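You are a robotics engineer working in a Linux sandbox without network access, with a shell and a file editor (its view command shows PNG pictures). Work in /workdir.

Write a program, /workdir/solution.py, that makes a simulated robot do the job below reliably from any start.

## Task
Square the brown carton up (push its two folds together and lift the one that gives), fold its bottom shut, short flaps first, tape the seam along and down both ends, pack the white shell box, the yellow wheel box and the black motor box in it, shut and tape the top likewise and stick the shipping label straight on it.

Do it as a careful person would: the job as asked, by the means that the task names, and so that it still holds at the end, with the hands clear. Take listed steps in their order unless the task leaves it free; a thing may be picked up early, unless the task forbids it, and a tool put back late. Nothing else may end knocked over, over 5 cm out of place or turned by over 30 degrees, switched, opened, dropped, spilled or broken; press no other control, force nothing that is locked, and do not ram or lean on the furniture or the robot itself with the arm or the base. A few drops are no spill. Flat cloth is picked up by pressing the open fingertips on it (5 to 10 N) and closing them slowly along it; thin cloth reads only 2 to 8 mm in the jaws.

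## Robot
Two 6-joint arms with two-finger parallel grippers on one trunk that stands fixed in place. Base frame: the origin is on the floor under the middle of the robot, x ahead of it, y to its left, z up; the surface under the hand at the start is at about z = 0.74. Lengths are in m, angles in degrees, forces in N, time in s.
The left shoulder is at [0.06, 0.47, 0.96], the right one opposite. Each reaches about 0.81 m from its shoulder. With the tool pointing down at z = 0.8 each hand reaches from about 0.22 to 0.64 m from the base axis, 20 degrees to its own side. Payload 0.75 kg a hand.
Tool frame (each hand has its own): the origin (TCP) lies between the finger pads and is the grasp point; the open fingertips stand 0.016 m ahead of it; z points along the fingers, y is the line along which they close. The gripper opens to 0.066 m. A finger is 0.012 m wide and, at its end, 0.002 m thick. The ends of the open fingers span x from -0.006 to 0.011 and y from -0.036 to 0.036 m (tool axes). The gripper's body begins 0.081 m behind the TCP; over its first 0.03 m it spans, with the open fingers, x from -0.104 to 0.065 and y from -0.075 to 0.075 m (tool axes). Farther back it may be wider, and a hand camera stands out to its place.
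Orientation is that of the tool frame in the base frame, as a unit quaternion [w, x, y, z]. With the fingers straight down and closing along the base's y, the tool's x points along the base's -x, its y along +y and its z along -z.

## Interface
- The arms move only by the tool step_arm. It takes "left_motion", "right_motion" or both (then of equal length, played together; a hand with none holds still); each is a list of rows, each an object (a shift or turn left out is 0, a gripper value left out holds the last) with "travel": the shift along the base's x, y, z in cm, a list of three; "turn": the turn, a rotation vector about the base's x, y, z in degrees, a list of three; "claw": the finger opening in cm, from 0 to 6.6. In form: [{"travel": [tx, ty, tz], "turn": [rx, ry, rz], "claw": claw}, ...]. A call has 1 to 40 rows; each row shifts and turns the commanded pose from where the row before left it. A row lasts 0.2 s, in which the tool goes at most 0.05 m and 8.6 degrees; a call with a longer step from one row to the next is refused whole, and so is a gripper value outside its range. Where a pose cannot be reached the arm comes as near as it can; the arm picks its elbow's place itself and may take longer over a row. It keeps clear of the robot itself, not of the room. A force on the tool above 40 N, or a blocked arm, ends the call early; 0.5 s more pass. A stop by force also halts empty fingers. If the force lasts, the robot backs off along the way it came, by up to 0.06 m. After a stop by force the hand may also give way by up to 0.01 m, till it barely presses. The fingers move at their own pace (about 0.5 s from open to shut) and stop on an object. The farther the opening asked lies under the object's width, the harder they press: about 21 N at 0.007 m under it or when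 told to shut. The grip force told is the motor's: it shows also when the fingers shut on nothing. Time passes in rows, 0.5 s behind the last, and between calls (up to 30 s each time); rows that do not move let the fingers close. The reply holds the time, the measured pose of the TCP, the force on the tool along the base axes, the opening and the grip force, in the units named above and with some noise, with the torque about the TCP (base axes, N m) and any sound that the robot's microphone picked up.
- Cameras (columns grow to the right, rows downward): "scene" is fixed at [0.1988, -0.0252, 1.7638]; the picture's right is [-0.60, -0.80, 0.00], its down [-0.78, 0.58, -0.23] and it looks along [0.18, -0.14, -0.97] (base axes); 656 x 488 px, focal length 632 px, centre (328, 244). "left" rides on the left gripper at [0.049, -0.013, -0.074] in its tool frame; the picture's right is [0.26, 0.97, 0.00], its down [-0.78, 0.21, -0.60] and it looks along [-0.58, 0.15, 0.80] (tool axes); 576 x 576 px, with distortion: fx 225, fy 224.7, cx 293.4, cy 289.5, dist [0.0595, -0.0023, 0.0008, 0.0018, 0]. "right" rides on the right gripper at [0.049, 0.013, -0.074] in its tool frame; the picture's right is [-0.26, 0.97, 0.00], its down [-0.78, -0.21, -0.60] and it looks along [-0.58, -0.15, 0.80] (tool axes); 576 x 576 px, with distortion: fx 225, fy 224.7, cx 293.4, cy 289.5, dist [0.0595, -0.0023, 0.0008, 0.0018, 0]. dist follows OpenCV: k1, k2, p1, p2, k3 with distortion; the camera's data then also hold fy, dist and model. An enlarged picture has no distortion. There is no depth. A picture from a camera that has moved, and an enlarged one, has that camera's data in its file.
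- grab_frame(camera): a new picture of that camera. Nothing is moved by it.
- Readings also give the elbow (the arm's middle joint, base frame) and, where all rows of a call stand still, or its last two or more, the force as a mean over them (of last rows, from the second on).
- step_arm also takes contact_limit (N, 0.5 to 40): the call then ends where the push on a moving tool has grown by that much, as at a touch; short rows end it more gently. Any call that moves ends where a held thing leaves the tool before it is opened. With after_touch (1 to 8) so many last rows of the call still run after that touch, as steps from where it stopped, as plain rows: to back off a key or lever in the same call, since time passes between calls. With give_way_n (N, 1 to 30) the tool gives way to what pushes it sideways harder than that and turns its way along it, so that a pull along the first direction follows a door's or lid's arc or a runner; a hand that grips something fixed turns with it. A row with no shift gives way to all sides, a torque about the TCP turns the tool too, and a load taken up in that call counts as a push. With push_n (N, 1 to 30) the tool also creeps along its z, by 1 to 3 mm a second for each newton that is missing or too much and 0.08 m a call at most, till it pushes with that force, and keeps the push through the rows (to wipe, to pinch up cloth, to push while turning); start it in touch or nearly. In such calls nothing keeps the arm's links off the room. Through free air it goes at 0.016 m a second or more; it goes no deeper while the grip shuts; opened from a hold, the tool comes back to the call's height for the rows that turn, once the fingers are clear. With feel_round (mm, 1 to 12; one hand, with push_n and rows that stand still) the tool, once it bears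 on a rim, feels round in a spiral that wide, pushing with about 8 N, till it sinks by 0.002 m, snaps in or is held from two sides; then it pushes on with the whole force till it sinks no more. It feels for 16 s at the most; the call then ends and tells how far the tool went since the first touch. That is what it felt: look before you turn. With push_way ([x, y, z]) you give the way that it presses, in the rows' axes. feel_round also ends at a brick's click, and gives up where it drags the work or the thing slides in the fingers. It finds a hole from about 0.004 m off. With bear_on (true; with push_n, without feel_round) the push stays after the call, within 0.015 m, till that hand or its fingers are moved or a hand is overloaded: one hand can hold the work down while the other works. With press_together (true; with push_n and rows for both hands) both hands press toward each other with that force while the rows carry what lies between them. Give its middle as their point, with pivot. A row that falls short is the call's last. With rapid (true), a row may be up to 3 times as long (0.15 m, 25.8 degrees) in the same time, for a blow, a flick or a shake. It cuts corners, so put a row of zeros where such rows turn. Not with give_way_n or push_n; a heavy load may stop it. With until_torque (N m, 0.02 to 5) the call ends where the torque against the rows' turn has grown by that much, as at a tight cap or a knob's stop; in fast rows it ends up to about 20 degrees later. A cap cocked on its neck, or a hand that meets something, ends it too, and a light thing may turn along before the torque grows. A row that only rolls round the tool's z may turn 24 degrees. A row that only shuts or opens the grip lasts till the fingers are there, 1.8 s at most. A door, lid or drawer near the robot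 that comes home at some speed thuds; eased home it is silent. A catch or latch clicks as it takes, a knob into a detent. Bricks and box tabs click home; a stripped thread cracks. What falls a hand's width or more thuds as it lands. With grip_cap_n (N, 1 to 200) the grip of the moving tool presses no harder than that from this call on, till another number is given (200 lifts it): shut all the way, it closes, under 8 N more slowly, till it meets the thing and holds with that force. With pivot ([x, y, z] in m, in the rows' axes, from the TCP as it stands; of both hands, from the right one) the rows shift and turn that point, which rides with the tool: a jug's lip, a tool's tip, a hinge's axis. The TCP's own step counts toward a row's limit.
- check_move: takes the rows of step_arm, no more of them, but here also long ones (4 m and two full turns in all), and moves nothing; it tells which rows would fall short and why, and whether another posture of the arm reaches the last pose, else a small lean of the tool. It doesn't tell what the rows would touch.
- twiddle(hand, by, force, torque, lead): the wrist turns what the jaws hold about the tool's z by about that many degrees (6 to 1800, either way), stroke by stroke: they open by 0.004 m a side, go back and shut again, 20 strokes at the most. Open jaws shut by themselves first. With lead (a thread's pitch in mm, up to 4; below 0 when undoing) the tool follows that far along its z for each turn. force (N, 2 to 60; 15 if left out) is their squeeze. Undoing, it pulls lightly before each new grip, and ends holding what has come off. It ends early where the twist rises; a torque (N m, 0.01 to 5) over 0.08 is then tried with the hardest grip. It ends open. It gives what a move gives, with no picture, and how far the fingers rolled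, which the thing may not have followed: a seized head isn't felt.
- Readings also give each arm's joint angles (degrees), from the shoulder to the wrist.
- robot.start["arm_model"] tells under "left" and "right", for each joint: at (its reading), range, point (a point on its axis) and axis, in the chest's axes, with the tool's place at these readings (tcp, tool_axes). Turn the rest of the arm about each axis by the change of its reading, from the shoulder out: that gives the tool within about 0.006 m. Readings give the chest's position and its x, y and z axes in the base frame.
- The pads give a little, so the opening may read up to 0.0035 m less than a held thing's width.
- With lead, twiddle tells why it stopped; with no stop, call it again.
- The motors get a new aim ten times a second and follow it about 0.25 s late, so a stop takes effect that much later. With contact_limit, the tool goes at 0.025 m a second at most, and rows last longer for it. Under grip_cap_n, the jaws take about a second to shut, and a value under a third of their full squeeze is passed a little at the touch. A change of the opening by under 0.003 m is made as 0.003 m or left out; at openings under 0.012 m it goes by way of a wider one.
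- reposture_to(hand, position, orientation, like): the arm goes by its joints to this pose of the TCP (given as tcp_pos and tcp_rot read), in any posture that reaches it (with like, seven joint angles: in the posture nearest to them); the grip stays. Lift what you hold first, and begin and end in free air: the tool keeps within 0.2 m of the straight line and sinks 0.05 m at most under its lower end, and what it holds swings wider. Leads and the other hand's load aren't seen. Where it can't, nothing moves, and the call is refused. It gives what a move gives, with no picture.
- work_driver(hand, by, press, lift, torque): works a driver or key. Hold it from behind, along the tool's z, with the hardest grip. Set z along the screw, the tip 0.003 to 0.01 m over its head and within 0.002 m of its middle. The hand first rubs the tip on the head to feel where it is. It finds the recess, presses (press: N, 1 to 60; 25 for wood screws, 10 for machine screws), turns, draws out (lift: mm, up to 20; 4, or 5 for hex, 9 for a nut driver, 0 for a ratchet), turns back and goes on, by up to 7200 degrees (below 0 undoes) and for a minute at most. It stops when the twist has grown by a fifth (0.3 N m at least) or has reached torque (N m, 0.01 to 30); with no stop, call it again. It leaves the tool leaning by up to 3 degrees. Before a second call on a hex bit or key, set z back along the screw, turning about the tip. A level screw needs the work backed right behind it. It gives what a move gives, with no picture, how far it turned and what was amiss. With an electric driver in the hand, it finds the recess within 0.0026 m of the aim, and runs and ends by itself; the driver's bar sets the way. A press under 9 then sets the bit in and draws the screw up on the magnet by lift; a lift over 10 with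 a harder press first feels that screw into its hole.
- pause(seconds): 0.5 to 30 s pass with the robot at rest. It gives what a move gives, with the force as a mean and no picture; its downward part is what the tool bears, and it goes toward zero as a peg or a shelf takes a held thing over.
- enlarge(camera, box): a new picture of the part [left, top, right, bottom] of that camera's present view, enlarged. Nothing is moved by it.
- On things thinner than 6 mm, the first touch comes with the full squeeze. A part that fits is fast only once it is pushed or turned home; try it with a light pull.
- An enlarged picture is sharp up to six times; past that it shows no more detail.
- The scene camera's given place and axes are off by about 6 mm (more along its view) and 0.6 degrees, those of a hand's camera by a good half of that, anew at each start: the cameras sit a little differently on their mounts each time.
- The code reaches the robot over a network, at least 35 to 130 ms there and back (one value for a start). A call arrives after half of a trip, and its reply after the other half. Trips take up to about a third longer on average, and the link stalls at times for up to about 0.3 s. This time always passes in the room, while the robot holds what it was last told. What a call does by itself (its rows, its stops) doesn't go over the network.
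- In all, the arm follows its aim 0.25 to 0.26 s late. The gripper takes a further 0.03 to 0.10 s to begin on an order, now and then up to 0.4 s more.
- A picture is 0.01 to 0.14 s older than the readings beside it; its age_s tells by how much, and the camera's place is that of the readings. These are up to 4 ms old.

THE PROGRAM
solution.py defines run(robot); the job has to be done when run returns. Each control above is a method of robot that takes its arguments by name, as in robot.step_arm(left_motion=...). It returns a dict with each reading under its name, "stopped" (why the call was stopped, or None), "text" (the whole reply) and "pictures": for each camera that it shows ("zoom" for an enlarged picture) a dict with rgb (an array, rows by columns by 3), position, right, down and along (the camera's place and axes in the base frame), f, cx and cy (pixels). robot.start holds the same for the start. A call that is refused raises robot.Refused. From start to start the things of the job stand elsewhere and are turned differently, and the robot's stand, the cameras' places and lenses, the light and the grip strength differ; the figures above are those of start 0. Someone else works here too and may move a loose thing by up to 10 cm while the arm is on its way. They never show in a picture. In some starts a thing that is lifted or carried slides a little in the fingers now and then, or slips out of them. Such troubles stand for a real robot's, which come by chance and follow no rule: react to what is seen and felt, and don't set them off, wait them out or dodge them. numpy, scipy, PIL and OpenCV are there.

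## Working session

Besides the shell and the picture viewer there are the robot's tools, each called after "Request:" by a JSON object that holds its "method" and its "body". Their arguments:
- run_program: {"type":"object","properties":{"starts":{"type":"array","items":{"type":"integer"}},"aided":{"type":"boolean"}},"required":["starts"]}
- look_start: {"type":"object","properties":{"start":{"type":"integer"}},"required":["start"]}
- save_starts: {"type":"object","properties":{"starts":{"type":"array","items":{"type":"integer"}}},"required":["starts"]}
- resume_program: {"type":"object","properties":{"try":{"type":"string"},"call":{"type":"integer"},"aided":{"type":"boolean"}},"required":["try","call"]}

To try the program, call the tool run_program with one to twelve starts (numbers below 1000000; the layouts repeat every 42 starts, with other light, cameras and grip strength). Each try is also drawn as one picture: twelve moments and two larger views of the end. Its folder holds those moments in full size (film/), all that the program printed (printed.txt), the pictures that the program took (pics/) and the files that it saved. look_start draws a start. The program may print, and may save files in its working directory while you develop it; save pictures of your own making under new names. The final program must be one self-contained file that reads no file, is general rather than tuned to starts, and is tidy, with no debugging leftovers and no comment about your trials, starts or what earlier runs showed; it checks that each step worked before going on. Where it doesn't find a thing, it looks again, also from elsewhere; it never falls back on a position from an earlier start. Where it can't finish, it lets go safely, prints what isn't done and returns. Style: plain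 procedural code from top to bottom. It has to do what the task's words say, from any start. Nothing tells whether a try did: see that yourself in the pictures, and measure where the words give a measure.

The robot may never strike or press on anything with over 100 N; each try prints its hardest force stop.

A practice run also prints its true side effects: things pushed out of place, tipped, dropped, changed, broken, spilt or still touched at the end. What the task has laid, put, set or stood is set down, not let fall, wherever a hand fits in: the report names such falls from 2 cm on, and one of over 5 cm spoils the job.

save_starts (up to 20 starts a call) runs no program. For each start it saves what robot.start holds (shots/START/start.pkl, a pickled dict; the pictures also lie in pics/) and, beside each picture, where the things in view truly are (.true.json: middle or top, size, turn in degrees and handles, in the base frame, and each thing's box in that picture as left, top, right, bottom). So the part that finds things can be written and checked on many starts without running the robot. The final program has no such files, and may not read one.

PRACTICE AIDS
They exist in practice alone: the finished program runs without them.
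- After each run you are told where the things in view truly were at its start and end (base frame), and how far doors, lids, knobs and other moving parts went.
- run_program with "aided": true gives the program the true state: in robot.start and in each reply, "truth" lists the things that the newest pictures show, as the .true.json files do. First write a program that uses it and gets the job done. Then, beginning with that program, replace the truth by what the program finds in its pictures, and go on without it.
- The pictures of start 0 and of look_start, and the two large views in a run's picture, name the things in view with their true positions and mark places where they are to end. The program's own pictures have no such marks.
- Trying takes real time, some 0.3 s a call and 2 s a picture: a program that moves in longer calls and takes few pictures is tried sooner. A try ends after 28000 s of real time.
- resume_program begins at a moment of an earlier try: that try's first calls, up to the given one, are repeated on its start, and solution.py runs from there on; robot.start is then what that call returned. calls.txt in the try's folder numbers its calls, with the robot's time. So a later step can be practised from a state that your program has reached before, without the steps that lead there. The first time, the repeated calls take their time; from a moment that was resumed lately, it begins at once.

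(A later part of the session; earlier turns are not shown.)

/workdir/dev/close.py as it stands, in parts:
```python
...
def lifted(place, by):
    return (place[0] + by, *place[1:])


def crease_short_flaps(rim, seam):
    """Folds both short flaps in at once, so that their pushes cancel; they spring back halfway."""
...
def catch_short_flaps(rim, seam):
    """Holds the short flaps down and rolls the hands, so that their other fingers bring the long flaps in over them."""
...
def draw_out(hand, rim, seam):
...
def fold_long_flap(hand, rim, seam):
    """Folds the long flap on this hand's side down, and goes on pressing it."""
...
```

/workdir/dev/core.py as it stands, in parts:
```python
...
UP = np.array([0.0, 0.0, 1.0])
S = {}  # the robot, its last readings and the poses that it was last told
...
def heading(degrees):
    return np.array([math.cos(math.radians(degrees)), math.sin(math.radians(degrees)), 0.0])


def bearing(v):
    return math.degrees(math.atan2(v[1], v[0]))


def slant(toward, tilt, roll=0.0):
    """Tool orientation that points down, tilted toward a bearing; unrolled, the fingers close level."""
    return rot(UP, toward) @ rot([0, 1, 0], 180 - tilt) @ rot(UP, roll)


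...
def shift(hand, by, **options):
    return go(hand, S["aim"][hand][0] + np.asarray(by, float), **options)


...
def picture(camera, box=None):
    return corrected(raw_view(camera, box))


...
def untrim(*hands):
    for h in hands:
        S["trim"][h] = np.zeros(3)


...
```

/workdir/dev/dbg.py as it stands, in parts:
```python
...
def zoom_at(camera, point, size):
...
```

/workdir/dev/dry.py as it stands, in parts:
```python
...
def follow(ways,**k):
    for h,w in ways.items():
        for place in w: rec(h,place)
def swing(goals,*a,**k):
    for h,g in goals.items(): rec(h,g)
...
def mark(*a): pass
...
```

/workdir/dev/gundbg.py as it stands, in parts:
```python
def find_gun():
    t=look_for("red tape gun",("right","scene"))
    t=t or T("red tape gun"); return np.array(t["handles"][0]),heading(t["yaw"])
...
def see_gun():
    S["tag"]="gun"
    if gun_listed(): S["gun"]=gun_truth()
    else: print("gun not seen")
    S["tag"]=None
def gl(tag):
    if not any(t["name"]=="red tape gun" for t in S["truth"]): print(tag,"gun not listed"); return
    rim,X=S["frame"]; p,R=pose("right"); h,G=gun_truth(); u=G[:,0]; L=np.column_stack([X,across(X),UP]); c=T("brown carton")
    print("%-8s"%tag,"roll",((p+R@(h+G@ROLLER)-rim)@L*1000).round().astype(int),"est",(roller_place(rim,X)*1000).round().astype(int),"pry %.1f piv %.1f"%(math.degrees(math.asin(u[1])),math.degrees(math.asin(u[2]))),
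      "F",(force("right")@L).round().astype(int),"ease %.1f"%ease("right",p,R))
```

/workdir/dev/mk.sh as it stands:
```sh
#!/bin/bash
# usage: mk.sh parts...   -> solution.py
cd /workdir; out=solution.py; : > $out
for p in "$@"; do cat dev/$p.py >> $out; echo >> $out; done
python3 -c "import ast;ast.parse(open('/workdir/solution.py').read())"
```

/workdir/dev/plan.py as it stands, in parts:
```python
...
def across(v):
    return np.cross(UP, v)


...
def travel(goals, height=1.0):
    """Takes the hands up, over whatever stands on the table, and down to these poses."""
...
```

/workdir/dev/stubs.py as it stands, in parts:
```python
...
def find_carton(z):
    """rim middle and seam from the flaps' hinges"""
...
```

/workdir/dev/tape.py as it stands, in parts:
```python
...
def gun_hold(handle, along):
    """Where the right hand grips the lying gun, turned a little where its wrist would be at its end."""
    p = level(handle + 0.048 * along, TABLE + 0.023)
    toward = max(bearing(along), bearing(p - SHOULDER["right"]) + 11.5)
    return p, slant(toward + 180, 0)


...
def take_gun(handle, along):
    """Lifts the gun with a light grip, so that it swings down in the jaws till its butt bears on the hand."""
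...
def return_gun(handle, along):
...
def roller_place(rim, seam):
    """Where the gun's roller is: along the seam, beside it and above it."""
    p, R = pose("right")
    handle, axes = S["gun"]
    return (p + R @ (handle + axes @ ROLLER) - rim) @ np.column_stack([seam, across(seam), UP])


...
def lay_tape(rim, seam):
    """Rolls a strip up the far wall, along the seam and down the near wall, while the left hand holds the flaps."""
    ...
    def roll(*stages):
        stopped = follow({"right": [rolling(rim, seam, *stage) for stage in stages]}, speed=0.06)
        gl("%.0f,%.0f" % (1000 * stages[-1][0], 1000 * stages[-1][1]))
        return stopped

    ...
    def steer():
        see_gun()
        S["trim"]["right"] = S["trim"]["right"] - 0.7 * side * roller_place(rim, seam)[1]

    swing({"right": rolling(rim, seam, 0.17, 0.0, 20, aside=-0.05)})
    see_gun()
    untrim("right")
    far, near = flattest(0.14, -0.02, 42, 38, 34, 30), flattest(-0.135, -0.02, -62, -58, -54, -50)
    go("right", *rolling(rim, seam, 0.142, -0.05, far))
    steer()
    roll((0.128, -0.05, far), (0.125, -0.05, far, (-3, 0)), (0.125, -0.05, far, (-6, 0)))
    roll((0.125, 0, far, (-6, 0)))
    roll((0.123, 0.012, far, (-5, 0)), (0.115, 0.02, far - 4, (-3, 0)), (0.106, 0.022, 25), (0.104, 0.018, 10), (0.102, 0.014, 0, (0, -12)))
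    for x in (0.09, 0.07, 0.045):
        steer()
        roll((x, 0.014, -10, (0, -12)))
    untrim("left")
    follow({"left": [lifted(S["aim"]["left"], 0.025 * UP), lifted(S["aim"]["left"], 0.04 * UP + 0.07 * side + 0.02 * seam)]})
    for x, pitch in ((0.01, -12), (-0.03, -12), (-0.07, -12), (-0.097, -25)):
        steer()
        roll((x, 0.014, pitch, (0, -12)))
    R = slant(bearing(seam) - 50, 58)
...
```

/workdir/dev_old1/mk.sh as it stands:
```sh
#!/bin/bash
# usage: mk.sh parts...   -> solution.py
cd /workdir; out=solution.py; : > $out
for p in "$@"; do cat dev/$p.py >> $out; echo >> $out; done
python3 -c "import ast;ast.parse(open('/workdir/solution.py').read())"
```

```bash
cd /workdir && cat dev/plan.py dev/close.py dev/kin.py
```

```text
PLATFORM = {"centre": np.array([-0.02, 0.0, 0.803]), "yaw": 0.0, "size": np.array([0.4, 1.2, 0.06])}
TABLE = 0.74
REST = {"left": (np.array([0.3, 0.42, 1.1]), slant(0, 10)), "right": (np.array([0.3, -0.42, 1.1]), slant(0, 10))}


def sin(degrees):
    return math.sin(math.radians(degrees))


def cos(degrees):
    return math.cos(math.radians(degrees))


def across(v):
    return np.cross(UP, v)


def level(point, z):
    return np.array([point[0], point[1], z])


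def block(xs, ys, zs):
    return np.array([[x, y, z] for z in zs for y in ys for x in xs])


def hand_bodies(width):
    """The gripper's parts, each as eight corners in the tool's axes."""
    bodies = [block((-0.018, 0.018), (-0.077, 0.077), (-0.097, -0.072)),
              block((0.046, 0.072), (-0.026, 0.026), (-0.088, -0.064)),
              block((-0.105, -0.03), (-0.023, 0.023), (-0.15, -0.102)),
              block((-0.035, 0.03), (-0.04, 0.04), (-0.24, -0.097))]
    for side in (1, -1):
        tip, knuckle, root = [block((-half, half), (side * width / 2, side * (width / 2 + thick)), [z]) for half, thick, z
                              in ((0.007, 0.002, 0.016), (0.027, 0.024, -0.044), (0.027, 0.024, -0.072))]
        bodies += [np.vstack([tip, knuckle]), np.vstack([knuckle, root])]
    return bodies


def filled(corners, n=5):
    """Points all through a body of eight corners."""
    ends = np.stack([np.linspace(1, 0, n), np.linspace(0, 1, n)], 1)
    return np.einsum("ia,jb,kc,abcx->ijkx", ends, ends, ends, corners.reshape(2, 2, 2, 3)).reshape(-1, 3)


def distance_to(thing, points):
    outside = np.abs((points - thing["centre"]) @ rot(UP, thing["yaw"])) - thing["size"] / 2
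    return np.linalg.norm(np.maximum(outside, 0), axis=-1) + np.minimum(outside.max(-1), 0)


def room(place, things):
    """The least gap between a hand, at a pose and opening, and these things."""
    p, R, width = place
    points = p + np.vstack([filled(body) for body in hand_bodies(width)]) @ R.T
    return min(distance_to(thing, points).min() for thing in [PLATFORM, *things])


def ease(hand, p, R):
    """How well an arm can take a pose: 1 with room to spare, under 0 not at all."""
    q = solve_arm(hand, p, R)
    if q is None:
        return -1.0
    span = np.linalg.norm(p - HAND_LENGTH * R[:, 2] - SHOULDER[hand])
    return min(1.0, (0.595 - span) / 0.04, (min((q - RANGES[:, 0]).min(), (RANGES[:, 1] - q).min()) - 5) / 15,
               (q[4] - 12) / 15)


def others(*names):
    return [thing for name, thing in S["things"].items() if name not in names]


def travel(goals, height=1.0):
    """Takes the hands up, over whatever stands on the table, and down to these poses."""
    def above(place):
        return level(place[0], max(place[0][2], height)), *place[1:]

    rises = {hand: above(S["aim"][hand]) for hand in goals}
    untrim(*goals)
    claw = {hand: goal[2] for hand, goal in goals.items() if len(goal) > 2}
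    ways = {hand: [rises[hand]] + swing_way(hand, rises[hand], above(goal)[:2]) + [goal[:2]] for hand, goal in goals.items()}
    stopped = follow(ways, claw=claw, speed=0.22, spin=42)
    if not stopped:
        settle(*goals)
    return stopped


def rest(*hands):
    travel({hand: REST[hand] for hand in hands})


LENGTH, WIDTH = 0.1118, 0.0768  # from the carton's middle to its end walls and to its side walls


def fingertip(tip, R, side, width):
    """The tool pose that puts the tip of the finger on the given side at a point."""
    outward = R[:, 1] * np.sign(R[:, 1] @ side)
    return np.asarray(tip) - 0.016 * R[:, 2] - (width / 2 + 0.001) * outward, R, width


def leaning(out, tilt, camera):
    """Fingers one behind the other along out, the hand leaning outward, its camera on the given side."""
    z = -out * math.sin(math.radians(tilt)) - UP * math.cos(math.radians(tilt))
    R = tool_axes(z, out)
    return R if R[:, 0] @ camera > 0 else tool_axes(z, -out)


def flap_way(hinge, out, R, width, angles, radius=0.058, lead=0.006):
    """Poses in which the outer finger's pad folds a flap in by these angles."""
    way = []
    for angle in angles:
        s, c = math.sin(math.radians(angle)), math.cos(math.radians(angle))
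        depth = lead * np.clip(angle / 25, 0, 1) - 0.002
        way.append(fingertip(hinge + radius * (UP * c - out * s) - depth * (UP * s + out * c), R, out, width))
    return way


def lifted(place, by):
    return (place[0] + by, *place[1:])


def crease_short_flaps(rim, seam):
    """Folds both short flaps in at once, so that their pushes cancel; they spring back halfway."""
    out = {"left": -seam, "right": seam}
    R = {hand: leaning(out[hand], tilt, -across(out[hand])) for hand, tilt in (("left", 36), ("right", 20))}

    def way(hand, *angles):
        return flap_way(rim + LENGTH * out[hand] + 0.01 * across(out[hand]) - 0.004 * UP, out[hand], R[hand], 0.04, angles)

    travel({hand: lifted(way(hand, -14)[0], 0.035 * UP) for hand in HANDS}, rim[2] + 0.13)
    follow({hand: way(hand, -14, 0, 15, 30, 45, 60, 75, 90, 100) for hand in HANDS}, speed=0.08)
    settle(*HANDS)
    untrim(*HANDS)
    follow({hand: [lifted(place, 0.004 * UP) for place in way(hand, 80, 60, 45)]
            + [lifted(way(hand, 45)[0], 0.05 * UP + 0.02 * out[hand])] for hand in HANDS})


def straddling(hand, rim, seam, angle, gap, aside, roll, width=0.066):
    """One fingertip on this hand's short flap, at that flap's angle; the other outside a long flap."""
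    inward = seam if hand == "left" else -seam
    reach, height = 0.038 * sin(angle) - gap * cos(angle), 0.038 * cos(angle) + gap * sin(angle)
    tip = rim + (reach - LENGTH) * inward + aside * across(inward) + height * UP
    return fingertip(tip, slant(bearing(inward), 50, roll), -UP, width)


def catch_short_flaps(rim, seam):
    """Holds the short flaps down and rolls the hands, so that their other fingers bring the long flaps in over them."""
    def ways(*stages):
        return {hand: [straddling(hand, rim, seam, *stage) for stage in stages] for hand in HANDS}

    swing({hand: lifted(way[0], 0.03 * UP) for hand, way in ways((50, 0.06, 0.037, 15)).items()})
    follow(ways((50, 0.03, 0.037, 15), (50, 0.008, 0.025, 15), (65, 0, 0.024, 18)), speed=0.1)
    lead(ways((80, 0, 0.024, 22), (90, 0, 0.024, 30), (90, 0, 0.024, 38)), speed=0.08)
    rolls = ((48, 0.066), (58, 0.066), (68, 0.066), (77, 0.064), (85, 0.058), (86, 0.054))
    return lead(ways(*[(90, 0, 0.024, *roll) for roll in rolls]), speed=0.05, spin=25)


def draw_out(hand, rim, seam):
    inward = seam if hand == "left" else -seam
    place = straddling(hand, rim, seam, 90, 0.007, 0.022, 68)
    untrim(hand)
    if hand == "right":
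        S["trim"]["left"] = S["trim"]["left"] * [0.2, 0.2, 1] - 0.004 * UP
        follow({"right": [place], "left": [S["aim"]["left"]]})
    away = fingertip(rim - 0.128 * inward + 0.022 * across(inward) + 0.1 * UP, slant(bearing(inward), 25, 68), -UP, 0.066)
    follow({hand: [place, lifted(place, 0.03 * UP - 0.055 * inward), away]}, speed=0.1)


def fold_long_flap(hand, rim, seam):
    """Folds the long flap on this hand's side down, and goes on pressing it."""
    out = across(seam) if hand == "left" else -across(seam)
    R, shifted, width, sink = {"left": (slant(bearing(seam) - 50, 42), -0.03, 0.066, 0.04),
                               "right": (slant(bearing(seam) + 130, 38), 0.0, 0.004, 0.015)}[hand]

    def at(angle, gap=0.0):
        tip = (rim + shifted * seam + WIDTH * out + 0.002 * UP + 0.056 * (UP * cos(angle) - out * sin(angle))
               + (gap + 0.002) * (out * cos(angle) + UP * sin(angle)))
        return fingertip(tip, R, out, width)

    swing({hand: lifted(at(20, 0.025), 0.05 * UP)})
    follow({hand: [at(20, 0.02), at(20, 0.005)]})
    stopped = lead({hand: [at(angle) for angle in (30, 45, 60, 75, 90)]}, speed=0.06, gain=0.6)
    S["trim"][hand] = -sink * UP
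    return stopped or follow({hand: [at(90)]})


SHOULDER = {"left": np.array([0.06, 0.47, 0.96]), "right": np.array([0.06, -0.47, 0.96])}
UPPER_ARM, UPPER_BEND, FOREARM, HAND_LENGTH = 0.3059, 11.15, 0.3, 0.1997
FRICTION = np.array([0.18, 0.8, 0.45, 0.21, 0.28, 0.2])  # degrees by which each joint trails its command
YIELD = np.array([0.25, 0.22, 0.3, 1.3, 0.55, 5.5])  # degrees by which each joint gives per N m
RANGES = np.array([[-175, 175], [-104, 70], [2, 178], [-175, 175], [-105, 126], [-175, 175]], float)


def solve_arm(hand, p, R, flip=False):
    """The six joint angles for a tool pose, or None where the wrist is out of reach."""
    side = 1 if hand == "right" else -1
    d = np.asarray(p) - HAND_LENGTH * R[:, 2] - SHOULDER[hand]
    span = np.linalg.norm(d)
    if not 0.05 < span < UPPER_ARM + FOREARM - 1e-4:
        return None
    pan = math.degrees(math.atan2(d[1], d[0]))
    rise = math.degrees(math.asin(d[2] / span))
    upper = rise + math.degrees(math.acos((UPPER_ARM ** 2 + span ** 2 - FOREARM ** 2) / (2 * UPPER_ARM * span)))
    fore = rise - math.degrees(math.acos((FOREARM ** 2 + span ** 2 - UPPER_ARM ** 2) / (2 * FOREARM * span)))
    lean = 90 - UPPER_BEND - upper
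    M = (rot(UP, pan) @ rot([0, 1, 0], -fore)).T @ R
    bend = math.degrees(math.acos(np.clip(M[0, 2], -1, 1)))
    roll = math.degrees(math.atan2(M[1, 2], -M[2, 2]))
    if flip:
        bend, roll = -bend, roll - math.copysign(180, roll)
    N = (rot([1, 0, 0], roll) @ rot([0, 1, 0], bend)).T @ M
    twist = math.degrees(math.atan2(N[2, 1], N[1, 1]))
    return np.array([side * pan, lean, 90 - fore - lean, side * roll, bend, side * twist])


def arm_pose(hand, q):
    side = 1 if hand == "right" else -1
    pan = side * q[0]
    upper, fore = math.radians(90 - UPPER_BEND - q[1]), math.radians(90 - q[1] - q[2])
    out = UPPER_ARM * math.cos(upper) + FOREARM * math.cos(fore)
    up = UPPER_ARM * math.sin(upper) + FOREARM * math.sin(fore)
    R = (rot(UP, pan) @ rot([0, 1, 0], -math.degrees(fore)) @ rot([1, 0, 0], side * q[3]) @ rot([0, 1, 0], q[4])
         @ rot([1, 0, 0], side * q[5]) @ rot([0, 1, 0], 90))
    return SHOULDER[hand] + out * heading(pan) + up * UP + HAND_LENGTH * R[:, 2], R


def exerting(hand, p, R, *loads):
    """The pose to aim at, so that the soft arm stands at this one while it exerts forces at points (tool axes)."""
    q = solve_arm(hand, p, R, flipped(hand))
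    if q is None:
        return p, R
    torques = np.zeros(6)
    for joint, step in enumerate(np.eye(6) * 0.01):
        moved, turned = arm_pose(hand, q + step)
        torques[joint] = sum(push @ (moved - p + (turned - R) @ point) for push, point in loads) / math.radians(0.01)
    return arm_pose(hand, q + YIELD * torques)
```

```bash
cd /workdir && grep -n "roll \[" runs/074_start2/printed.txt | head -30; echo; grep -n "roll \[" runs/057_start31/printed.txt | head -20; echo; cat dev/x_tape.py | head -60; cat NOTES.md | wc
```

```text
17:125,-50  roll [125  -3 -57] est [119   1 -49] pry -3.0 piv 45.0 F [12  7 -5] ease 1.0
19:125,0    roll [124  -3  -6] est [117   0   3] pry -3.4 piv 45.3 F [ 5  1 -9] ease 1.0
20:102,14   roll [125 -15  -9] est [115 -15 -12] pry -3.7 piv 46.4 F [ 7  8 -2] ease 1.0
21:90,14    roll [124  -7  -7] est [118  -6  -8] pry -5.7 piv 46.0 F [10  8  0] ease 1.0
22:70,14    roll [123  -6  -2] est [108  -1  -6] pry -9.2 piv 43.9 F [11  8 -1] ease 1.0
23:45,14    roll [118  -7  -1] est [97  1 -6] pry -14.5 piv 40.5 F [15  6 -3] ease 1.0
24:10,14    roll [  6  16 -10] est [  7  16 -11] pry -1.8 piv 38.8 F [-1  9 -2] ease 1.0
25:-30,14   roll [-28   7 -12] est [-30   7 -11] pry -2.2 piv 39.1 F [ 2 -2 -6] ease 1.0
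26:-70,14   roll [-72  -1  -6] est [-70   1  -7] pry -1.9 piv 38.8 F [ 3 -7 -7] ease 1.0
27:-97,14   roll [-110    1   -6] est [-111    2   -8] pry -2.0 piv 38.9 F [ 5 -6 -7] ease 1.0
28:-114,13  roll [-115    3    3] est [-116    6    1] pry -2.2 piv 38.4 F [ 9 -8 -6] ease 1.0
29:-121,8   roll [-118    0    6] est [-117    6    5] pry -2.2 piv 36.8 F [ 9 -6 -5] ease 1.0
30:-124,2   roll [-120   -4    0] est [-121    8   -1] pry -2.0 piv 32.8 F [-4  3  0] ease 1.0
31:-126,-4  roll [-124  -14   -6] est [-121   11   -9] pry -1.8 piv 25.9 F [-4  4  0] ease 1.0
32:-125,-6  roll [-132  -22    3] est [-119   24    4] pry 1.3 piv 12.5 F [ 7 -6 -3] ease 1.0
33:-125,-8  roll [-125  -22    0] est [-109   23    1] pry 1.6 piv 12.8 F [ 0  0 -2] ease 1.0
35:-125,-25 roll [-122  -36  -16] est [-109   10  -16] pry 0.9 piv 12.8 F [ 0  0 -2] ease 1.0
36:-125,-50 roll [-124  -40  -42] est [-109    4  -41] pry 1.5 piv 13.2 F [-2  0 -2] ease 1.0
38:-180,-30 roll [-184  -40  -29] est [-179   -1  -34] pry 0.9 piv 1.1 F [-1  1 -9] ease 1.0
39:-180,70  roll [-186  -39   72] est [-180    0   67] pry 1.6 piv 0.7 F [-1  1 -8] ease 1.0
40:-100,100 roll [-104 -155  105] est [-101 -118  101] pry 1.5 piv 0.8 F [-5  4 -1] ease 0.9

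2:123,-50  roll [124   1 -55] est [119   2 -46] phi 41 pry -3.5 piv 46.1 F [14  7 -4] Ty -0.90 o=22.1 m=0.385,-0.108 -37
4:123,-20  roll [124   1 -27] est [117   1 -18] phi 41 pry -3.9 piv 46.1 F [ 5  0 -8] Ty -0.77 o=22.1 m=0.385,-0.108 -37
6:123,0    roll [123   2  -4] est [117   1   5] phi 41 pry -3.5 piv 46.4 F [ 3 -2 -8] Ty -0.83 o=22.1 m=0.385,-0.108 -37
7:121,12   roll [113   1  11] est [107   2  22] phi 41 pry -4.1 piv 45.9 F [ 2  3 -6] Ty -0.21 o=22.1 m=0.385,-0.108 -37
8:113,20   roll [110   0  12] est [102   1  23] phi 37 pry -4.5 piv 45.9 F [11  9 -2] Ty 0.01 o=22.1 m=0.385,-0.108 -37
9:104,22   roll [111   3  14] est [103   3  20] phi 23 pry -3.5 piv 46.2 F [ 9  8 -1] Ty 0.07 o=22.1 m=0.385,-0.108 -37
10:102,18   roll [108   0  13] est [102   2  17] phi 8 pry -2.7 piv 45.7 F [6 8 0] Ty 0.16 o=21.8 m=0.385,-0.108 -37
12:100,14   roll [105  -4  13] est [108  -4  13] phi -1 pry 0.1 piv 46.4 F [4 6 9] Ty 0.32 o=21.8 m=0.385,-0.108 -37
15:60,14    roll [65 -5 13] est [66 -4 13] phi -11 pry -0.2 piv 46.1 F [ 3  4 10] Ty -0.11 o=21.8 m=0.385,-0.108 -37
17:20,14    roll [25 -8 13] est [26 -6 13] phi -11 pry -0.3 piv 45.7 F [ 2  6 10] Ty -0.16 o=21.8 m=0.385,-0.108 -37
21:-40,14   roll [-37 -11  13] est [-35  -3  13] phi -15 pry -0.1 piv 43.7 F [ 3 -6  4] Ty -0.26 o=21.8 m=0.384,-0.108 -37
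22:-100,14  roll [-93  -9  14] est [-93  -2  13] phi -15 pry -0.5 piv 43.8 F [ 3 -5  4] Ty -0.23 o=21.8 m=0.384,-0.108 -37
25:-111,14  roll [-121  -12    7] est [-117   -2    7] phi -22 pry 0.6 piv 43.1 F [ 1 -4 -4] Ty 0.42 o=21.8 m=0.384,-0.108 -37
26:-122,12  roll [-118   -8   14] est [-114    1   16] phi -34 pry 0.8 piv 43.5 F [ 5 -7 -7] Ty 0.42 o=21.8 m=0.384,-0.108 -37
27:-127,0   roll [-130   -8    4] est [-126    1    5] phi -48 pry 0.4 piv 43.1 F [ 5 -5 -6] Ty 0.45 o=21.8 m=0.384,-0.108 -37
29:-123,-6  roll [-111   -8   12] est [-108    2   14] phi -60 pry 0.3 piv 43.3 F [ 3 -4 -3] Ty 0.37 o=21.8 m=0.384,-0.108 -37
30:-123,-30 roll [-99  -6  13] est [-101    4    7] phi -66 pry -2.5 piv 42.5 F [-2  1  5] Ty -0.82 o=22.1 m=0.384,-0.108 -37
31:-123,-55 roll [-88 -15  13] est [-98   7 -13] phi -73 pry -7.9 piv 37.9 F [-1  1  7] Ty -1.24 o=23.3 m=0.384,-0.108 -37
33:-123,-55 roll [-75 -33  12] est [-92   6 -22] phi -66 pry -10.1 piv 32.2 F [-7  5  6] Ty -1.16 o=24.4 m=0.384,-0.108 -37
34:-123,-55 roll [-65 -36  13] est [-89   7 -22] phi -60 pry -11.8 piv 31.1 F [-5  6  6] Ty -1.14 o=24.6 m=0.384,-0.108 -37

RESUME=192
def body():
    picture("scene")
    m,X,Y,th=tube(); rim=m+0.917*UP; brg=bearing(X)
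    def roller():
        p,R=pose("right"); return p+R@S["gun"][0]
    def plumb():
        p,R=pose("right"); r,G,com=S["gun"]
        lean=math.degrees(math.asin((R@G[:,0])@Y)); Q=rot(G[:,1],lean)
        if abs((R@Q@G[:,0])@Y)>abs((R@G[:,0])@Y): Q=Q.T
        if (Q@G)[2,0]<math.sin(math.radians(46.1)): S["gun"]=(Q@r,Q@G,Q@com)
    def roll(x,h,phi,a,F,tag="",quiet=False,fix=(),y=0.0,top=False):
        P=gunpose(rim,X,x,h,phi,(-F*sd(a),-F*cd(a)),y=y)
        go("right",*P,speed=0.06)
        for i in range(2):
            e=roller()-(rim+x*X+h*UP+y*Y); e=sum((d*(d@e) for d in fix),np.zeros(3))
            if np.linalg.norm(e)<0.004: break
            S["trim"]["right"]=S["trim"]["right"]-0.8*e; go("right",*P,speed=0.06)
        if top:
            plumb(); S["trim"]["right"]=S["trim"]["right"]-0.7*Y*((roller()-rim)@Y-y)
        if not quiet: gl(tag or "%.0f,%.0f"%(1000*x,1000*h))
    RL=slant(brg-52,44)
    tip=rim+0.015*X+0.052*Y+0.003*UP-0.016*RL[:,2]
    follow({"left":[(tip+0.03*UP+0.04*Y,RL,0.004),(tip+0.02*UP,RL),(tip,RL)]}); go("left",*exerting("left",tip,RL,(-12*UP,np.array([0,0,0.016])))); st("l on"); gl("l on")
    roll(-0.104,0.014,-32,0,8,top=True,y=0.001)
    roll(-0.112,0.013,-35,0,7,top=True,y=0.001)
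    for x,h in ((-0.119,0.008),(-0.122,0.002),(-0.124,-0.004),(-0.126,-0.01)):
        roll(x,h,-40,0,4,y=0.001)
        if (roller()-rim)[2]<-0.002: break
    roll(-0.123,-0.008,-60,-90,1.5,fix=(UP,Y),y=0.002)
    roll(-0.123,-0.008,-60,-90,4,fix=(Y,),y=0.003)
    roll(-0.123,-0.01,-60,-90,6,fix=(Y,),y=0.003)
    for h in (-0.025,-0.045): roll(-0.123,h,-60,-90,6,fix=(Y,),y=0.003)
    mark("down"); zoom_at("scene",rim-0.02*X,0.3)
    roll(-0.135,-0.06,-60,0,0)
    roll(-0.138,-0.08,-60,0,0)
    for phi in (-45,-30,-15): roll(-0.14,-0.08,phi,0,0)
    mark("tipped"); 
    untrim("right"); roll(-0.17,-0.04,-24,0,0,quiet=True); roll(-0.17,0.06,-24,0,0,quiet=True); roll(-0.1,0.1,0,0,0,y=-0.12); zoom_at("scene",rim-0.02*X,0.3)
    untrim("left"); follow({"left":[(tip+0.06*UP+0.03*Y,RL)]})
    swing({"left":(rim-0.2*X+0.04*Y+0.02*UP,slant(brg-15,50),0.066)}); picture("left"); st("end")
     39    1225    7249
```

```bash
cd /workdir && python3 - <<'E'
import re
s=open('dev/tape.py').read()
old=s[s.index("    roll((0.125, 0, far, (-6, 0)))\n"):s.index("    for x in (0.09, 0.07, 0.045):")]
new='''    roll((0.125, -0.006, far, (-6, 0)))
    wall = roller_place(rim, seam)[0]
    for height in (0.008, 0.015, 0.022, 0.029):
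        roll((0.123, height, far, (-6, 0)))
        if roller_place(rim, seam)[0] < wall - 0.008:
            break
    roll((0.114, max(height, 0.02), far - 4, (-3, 0)))
    roll((0.106, 0.022, 25))
    roll((0.104, 0.018, 10), (0.102, 0.014, 0, (0, -12)))
'''
s=s.replace(old,new)
s=s.replace('''        gl("%.0f,%.0f" % (1000 * stages[-1][0], 1000 * stages[-1][1]))''','''        gl("%.0f,%.0f" % (1000 * stages[-1][0], 1000 * stages[-1][1]))''')
open('dev/tape.py','w').write(s)
E
cat > dev/x.py <<'E'
RESUME=173
def closing(z):
    rim,X=find_carton(z)
    crease_short_flaps(rim,X); rim,X=find_carton(z); mark("creased")
    print(catch_short_flaps(rim,X)); find_carton(z)
    for h in ("right","left"):
        draw_out(h,rim,X); rim,X=find_carton(z); print(fold_long_flap(h,rim,X))
    untrim("right"); shift("right",0.07*UP-0.04*across(X)); mark("shut")
def getgun():
    g=S["things"]["gun"]["centre"]; u=heading(7); h=g-0.094*u-0.018*across(u)
    p,R=gun_hold(h,u); travel({"right":(p+0.12*UP,R,0.05)},1.05); h,u=find_gun(); S["gun_home"]=h,u
    print(take_gun(h,u)); see_gun(); mark("gun")
def taping(z):
    rim,X=find_carton(z); S["frame"]=rim,X
    lay_tape(rim,X); mark("taped"); find_carton(z); h,u=S["gun_home"]
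    return_gun(h,u); print(h,find_gun()); mark("returned")
    swing({"left":(rim-0.2*X+0.04*across(X)+0.04*UP,slant(bearing(X)-15,50),0.066),"right":(rim+0.14*X-0.13*across(X)+0.05*UP,slant(bearing(X)+130,45),0.066)}); picture("left"); picture("right"); zoom_at("scene",rim,0.35)
def body():
    taping(0.917)
E
bash dev/mk.sh core kin plan close cal boxes flat tape dbg gundbg stubs x
```

```text
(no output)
```

Request:
{"method": "resume_program", "body": {"try": "074_start2", "call": 173, "aided": true}}

```text
start 2: the program ran to its end; ended at 425 s after 68 calls; force stops 0; side effects: sold shell is still touched; sold wheels is still touched; sold motor is still touched; picture: runs/075_start2/film.png
truly, at the start (base frame, m): brown carton middle [0.361, -0.221, 0.742], turned -95.0 degrees; white shell box middle [0.459, -0.053, 0.774], turned -176.0 degrees; brown carton inside top [0.317, -0.217, 0.818], turned -95.0 degrees; yellow wheel box middle [0.319, -0.005, 0.755], turned -122.0 degrees; black motor box middle [0.43, 0.104, 0.758], turned 174.0 degrees; shipping label middle [0.535, 0.117, 0.815], turned -91.0 degrees; brown carton back top flap middle [0.435, -0.379, 0.751], turned to 0.0 degrees (shut 90.0, open 0.0); brown carton back wall middle [0.347, -0.37, 0.751], turned to 178.0 degrees (shut 90.0, open 0.0); brown carton back bottom flap middle [0.259, -0.362, 0.751], turned to 0.0 degrees (shut 90.0, open 0.0); brown carton front top flap middle [0.45, -0.23, 0.742], turned to 0.0 degrees (shut 90.0, open 0.0); brown carton left top flap middle [0.449, -0.194, 0.748], turned to 0.0 degrees (shut 90.0, open 0.0); red tape gun middle [0.439, -0.599, 0.769], turned 7.0 degrees; brown carton left wall middle [0.365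, -0.186, 0.748], turned to 2.0 degrees (shut 90.0, open 0.0); brown carton left bottom flap middle [0.28, -0.178, 0.748], turned to 0.0 degrees (shut 90.0, open 0.0); label feeder middle [0.573, 0.116, 0.777], turned -91.0 degrees; brown carton front bottom flap middle [0.273, -0.213, 0.742], turned to 0.0 degrees (shut 90.0, open 0.0)
truly, at the end (base frame, m): brown carton middle [0.34, 0.049, 0.866], turned 152.0 degrees; white shell box middle [0.064, 0.262, 0.867], turned 1.0 degrees; brown carton inside top [0.304, -0.019, 0.911], turned 152.0 degrees; yellow wheel box middle [0.106, 0.173, 0.848], turned 1.0 degrees; black motor box middle [-0.03, 0.162, 0.851], turned -3.0 degrees; shipping label middle [0.535, 0.117, 0.815], turned -91.0 degrees; brown carton right bottom flap middle [0.242, 0.015, 0.913], turned to 89.7 degrees (shut 90.0, open 0.0); brown carton right wall middle [0.208, 0.031, 0.866], turned to 92.4 degrees (shut 90.0, open 0.0); brown carton front bottom flap middle [0.322, 0.015, 0.917], turned to 89.8 degrees (shut 90.0, open 0.0); brown carton back bottom flap middle [0.292, -0.056, 0.918], turned to 88.7 degrees (shut 90.0, open 0.0); brown carton back wall middle [0.274, -0.09, 0.866], turned to 87.6 degrees (shut 90.0, open 0.0); brown carton left bottom flap middle [0.371, -0.056, 0.913], turned to 89.7 degrees (shut 90.0, open 0.0); brown carton right top flap middle [0.208, 0.031, 0.782], turned to -0.0 degrees (shut 90.0, open 0.0); brown carton back top flap middle [0.274, -0.09, 0.778], turned to 0.9 degrees (shut 90.0, open 0.0); brown carton left wall middle [0.406, -0.073, 0.866], turned to 92.4 degrees (shut 90.0, open 0.0); brown carton left top flap middle [0.406, -0.073, 0.782], turned to -0.0 degrees (shut 90.0,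 open 0.0)
truly, parts that move: brown carton back top flap turns from 90 (shut) to 0 (open) degrees: 0 at the start, -2.3 to 3.2 on the way, 0.9 at the end; brown carton back wall turns from 90 (shut) to 0 (open) degrees: 178 at the start, 87.6 to 178 on the way, 87.6 at the end; brown carton back bottom flap turns from 90 (shut) to 0 (open) degrees: 0 at the start, -8.2 to 90.3 on the way, 88.7 at the end; brown carton front top flap turns from 90 (shut) to 0 (open) degrees: 0 at the start, -0.9 to 4.5 on the way, -0.5 at the end; brown carton left top flap turns from 90 (shut) to 0 (open) degrees: 0 at the start, 0 to 0 on the way, -0 at the end; brown carton left wall turns from 90 (shut) to 0 (open) degrees: 2 at the start, 2 to 92.4 on the way, 92.4 at the end; brown carton left bottom flap turns from 90 (shut) to 0 (open) degrees: 0 at the start, 0 to 109.2 on the way, 89.7 at the end; brown carton front bottom flap turns from 90 (shut) to 0 (open) degrees: 0 at the start, 0 to 90.3 on the way, 89.8 at the end
st [114   3  14] pry -4.0 piv 45.6 F [ 5  1 -6] ease 1.0
123,15   roll [112   3  14] est [106   4  23] pry -3.7 piv 45.4 F [ 1  1 -8] ease 1.0
114,20   roll [112   4  14] est [104   4  23] pry -4.0 piv 45.8 F [ 9  8 -2] ease 1.0
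106,22   roll [115   4  14] est [105   2  19] pry -4.1 piv 46.2 F [ 6  7 -2] ease 1.0
102,14   roll [126 -12  -8] est [116 -14 -11] pry -3.8 piv 46.3 F [ 6  9 -2] ease 1.0
  !! call 188 heard: rip
90,14    roll [123  -4  -7] est [119  -5  -8] pry -5.2 piv 46.2 F [10  8 -1] ease 1.0
70,14    roll [122  -7  -5] est [108  -3  -7] pry -9.7 piv 44.0 F [11  7 -3] ease 1.0
45,14    roll [120  -6  -1] est [98  3 -6] pry -14.9 piv 39.7 F [14  8 -1] ease 1.0
10,14    roll [22  0 -7] est [20  0 -8] pry -2.0 piv 45.8 F [ 4 -3 -8] ease 1.0
-30,14   roll [9 4 2] est [4 3 1] pry -3.7 piv 45.6 F [ 9 -2 -5] ease 1.0
-70,14   roll [ 7  6 10] est [-22   3   4] pry -11.5 piv 44.9 F [13 -3 -5] ease 1.0
  !! call 201 heard: snap / stopped in row 5 (right hand): the arm was blocked; the commanded pose is now the measured one
-97,14   roll [ 6  6 10] est [15  6 15] pry -8.9 piv 45.6 F [3 6 0] ease 1.0
-114,13  roll [-172  -57   10] est [-140  -10   12] pry -0.2 piv 34.0 F [ 6 -7 -5] ease 1.0
-121,8   roll [-153    8   14] est [-145   34   12] pry 1.6 piv 26.1 F [0 0 0] ease 1.0
-124,2   roll [-144   14   13] est [-143   31   10] pry 1.0 piv 20.9 F [-5  6  2] ease 1.0
-126,-4  roll [-141   16   13] est [-143   21   11] pry 0.1 piv 19.5 F [-5  4  5] ease 1.0
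-128,-10 roll [-141   15   13] est [-142   14   12] pry -0.3 piv 19.7 F [-5  6  6] ease 1.0
-125,-6  roll [-131   13   14] est [-134   10    9] pry -1.1 piv 20.5 F [ 6 -4 -1] ease 1.0
-125,-8  roll [-119   10   13] est [-119    9    9] pry -0.4 piv 20.1 F [0 0 0] ease 1.0
-125,-25 roll [-113   10   14] est [-115    9    8] pry -1.0 piv 20.1 F [-2  1  5] ease 1.0
-125,-50 roll [-102   10   14] est [-112    5  -10] pry -6.4 piv 20.6 F [-1  0  6] ease 1.0
## MARK down call 216 t=374.4
-180,-30 roll [-141    5   14] est [-178   14    6] pry -17.7 piv 16.9 F [0 0 5] ease 1.0
-180,70  roll [-227  -12   74] est [-196    4   79] pry 1.6 piv 16.1 F [-1  2 -8] ease 1.0
-100,100 roll [-148 -130  120] est [-117 -116  116] pry 1.7 piv 15.9 F [-3  4  0] ease 1.0
## MARK taped call 221 t=385.9
   carton 0.335 -0.079 z=0.915 brg -27.3 b=89 f=90 l=90 r=90 th [92.4, 92.4] spread 0.2679
[ 0.343 -0.628  0.769] (array([ 0.362, -0.613,  0.769]), array([1.   , 0.017, 0.   ]))
## MARK returned call 234 t=413.3
## END call 241
```

```bash
cd /workdir && python3 - <<'E'
s=open('dev/tape.py').read()
old=s[s.index("    roll((0.114, max(height, 0.02)"):s.index("    untrim(\"left\")\n    follow({\"left\": [lifted(S[\"aim\"]")]
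new='''    roll((0.108, 0.02, far - 5, (-3, 0)))
    roll((0.098, 0.02, 25, (-2, -1)))
    roll((0.092, 0.017, 10, (-1, -3)))
    roll((0.088, 0.014, 0, (0, -7)))
    roll((0.084, 0.014, -10, (0, -12)))
    for x in (0.065, 0.045):
        steer()
        roll((x, 0.014, -10, (0, -12)))
'''
s=s.replace(old,new)
open('dev/tape.py','w').write(s)
E
bash dev/mk.sh core kin plan close cal boxes flat tape dbg gundbg stubs x; head -12 runs/075_start2/printed.txt
```

```text
restored 074 call 173
   carton 0.361 -0.134 z=0.915 brg -40.1 b=90 f=89 l=90 r=90 th [90.7, 90.7] spread 0.0040
125,-50  roll [124   2 -54] est [119   2 -48] pry -2.4 piv 45.5 F [12  5 -5] ease 1.0
  !! call 181 heard: rip
125,-6   roll [124   2 -12] est [117   2  -2] pry -3.9 piv 45.7 F [ 5  0 -9] ease 1.0
  !! call 182 heard: rip
123,8    roll [122   3   5] est [114   3  14] pry -4.0 piv 45.6 F [ 5  1 -6] ease 1.0
123,15   roll [112   3  14] est [106   4  23] pry -3.7 piv 45.4 F [ 1  1 -8] ease 1.0
114,20   roll [112   4  14] est [104   4  23] pry -4.0 piv 45.8 F [ 9  8 -2] ease 1.0
106,22   roll [115   4  14] est [105   2  19] pry -4.1 piv 46.2 F [ 6  7 -2] ease 1.0
102,14   roll [126 -12  -8] est [116 -14 -11] pry -3.8 piv 46.3 F [ 6  9 -2] ease 1.0
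  !! call 188 heard: rip
```

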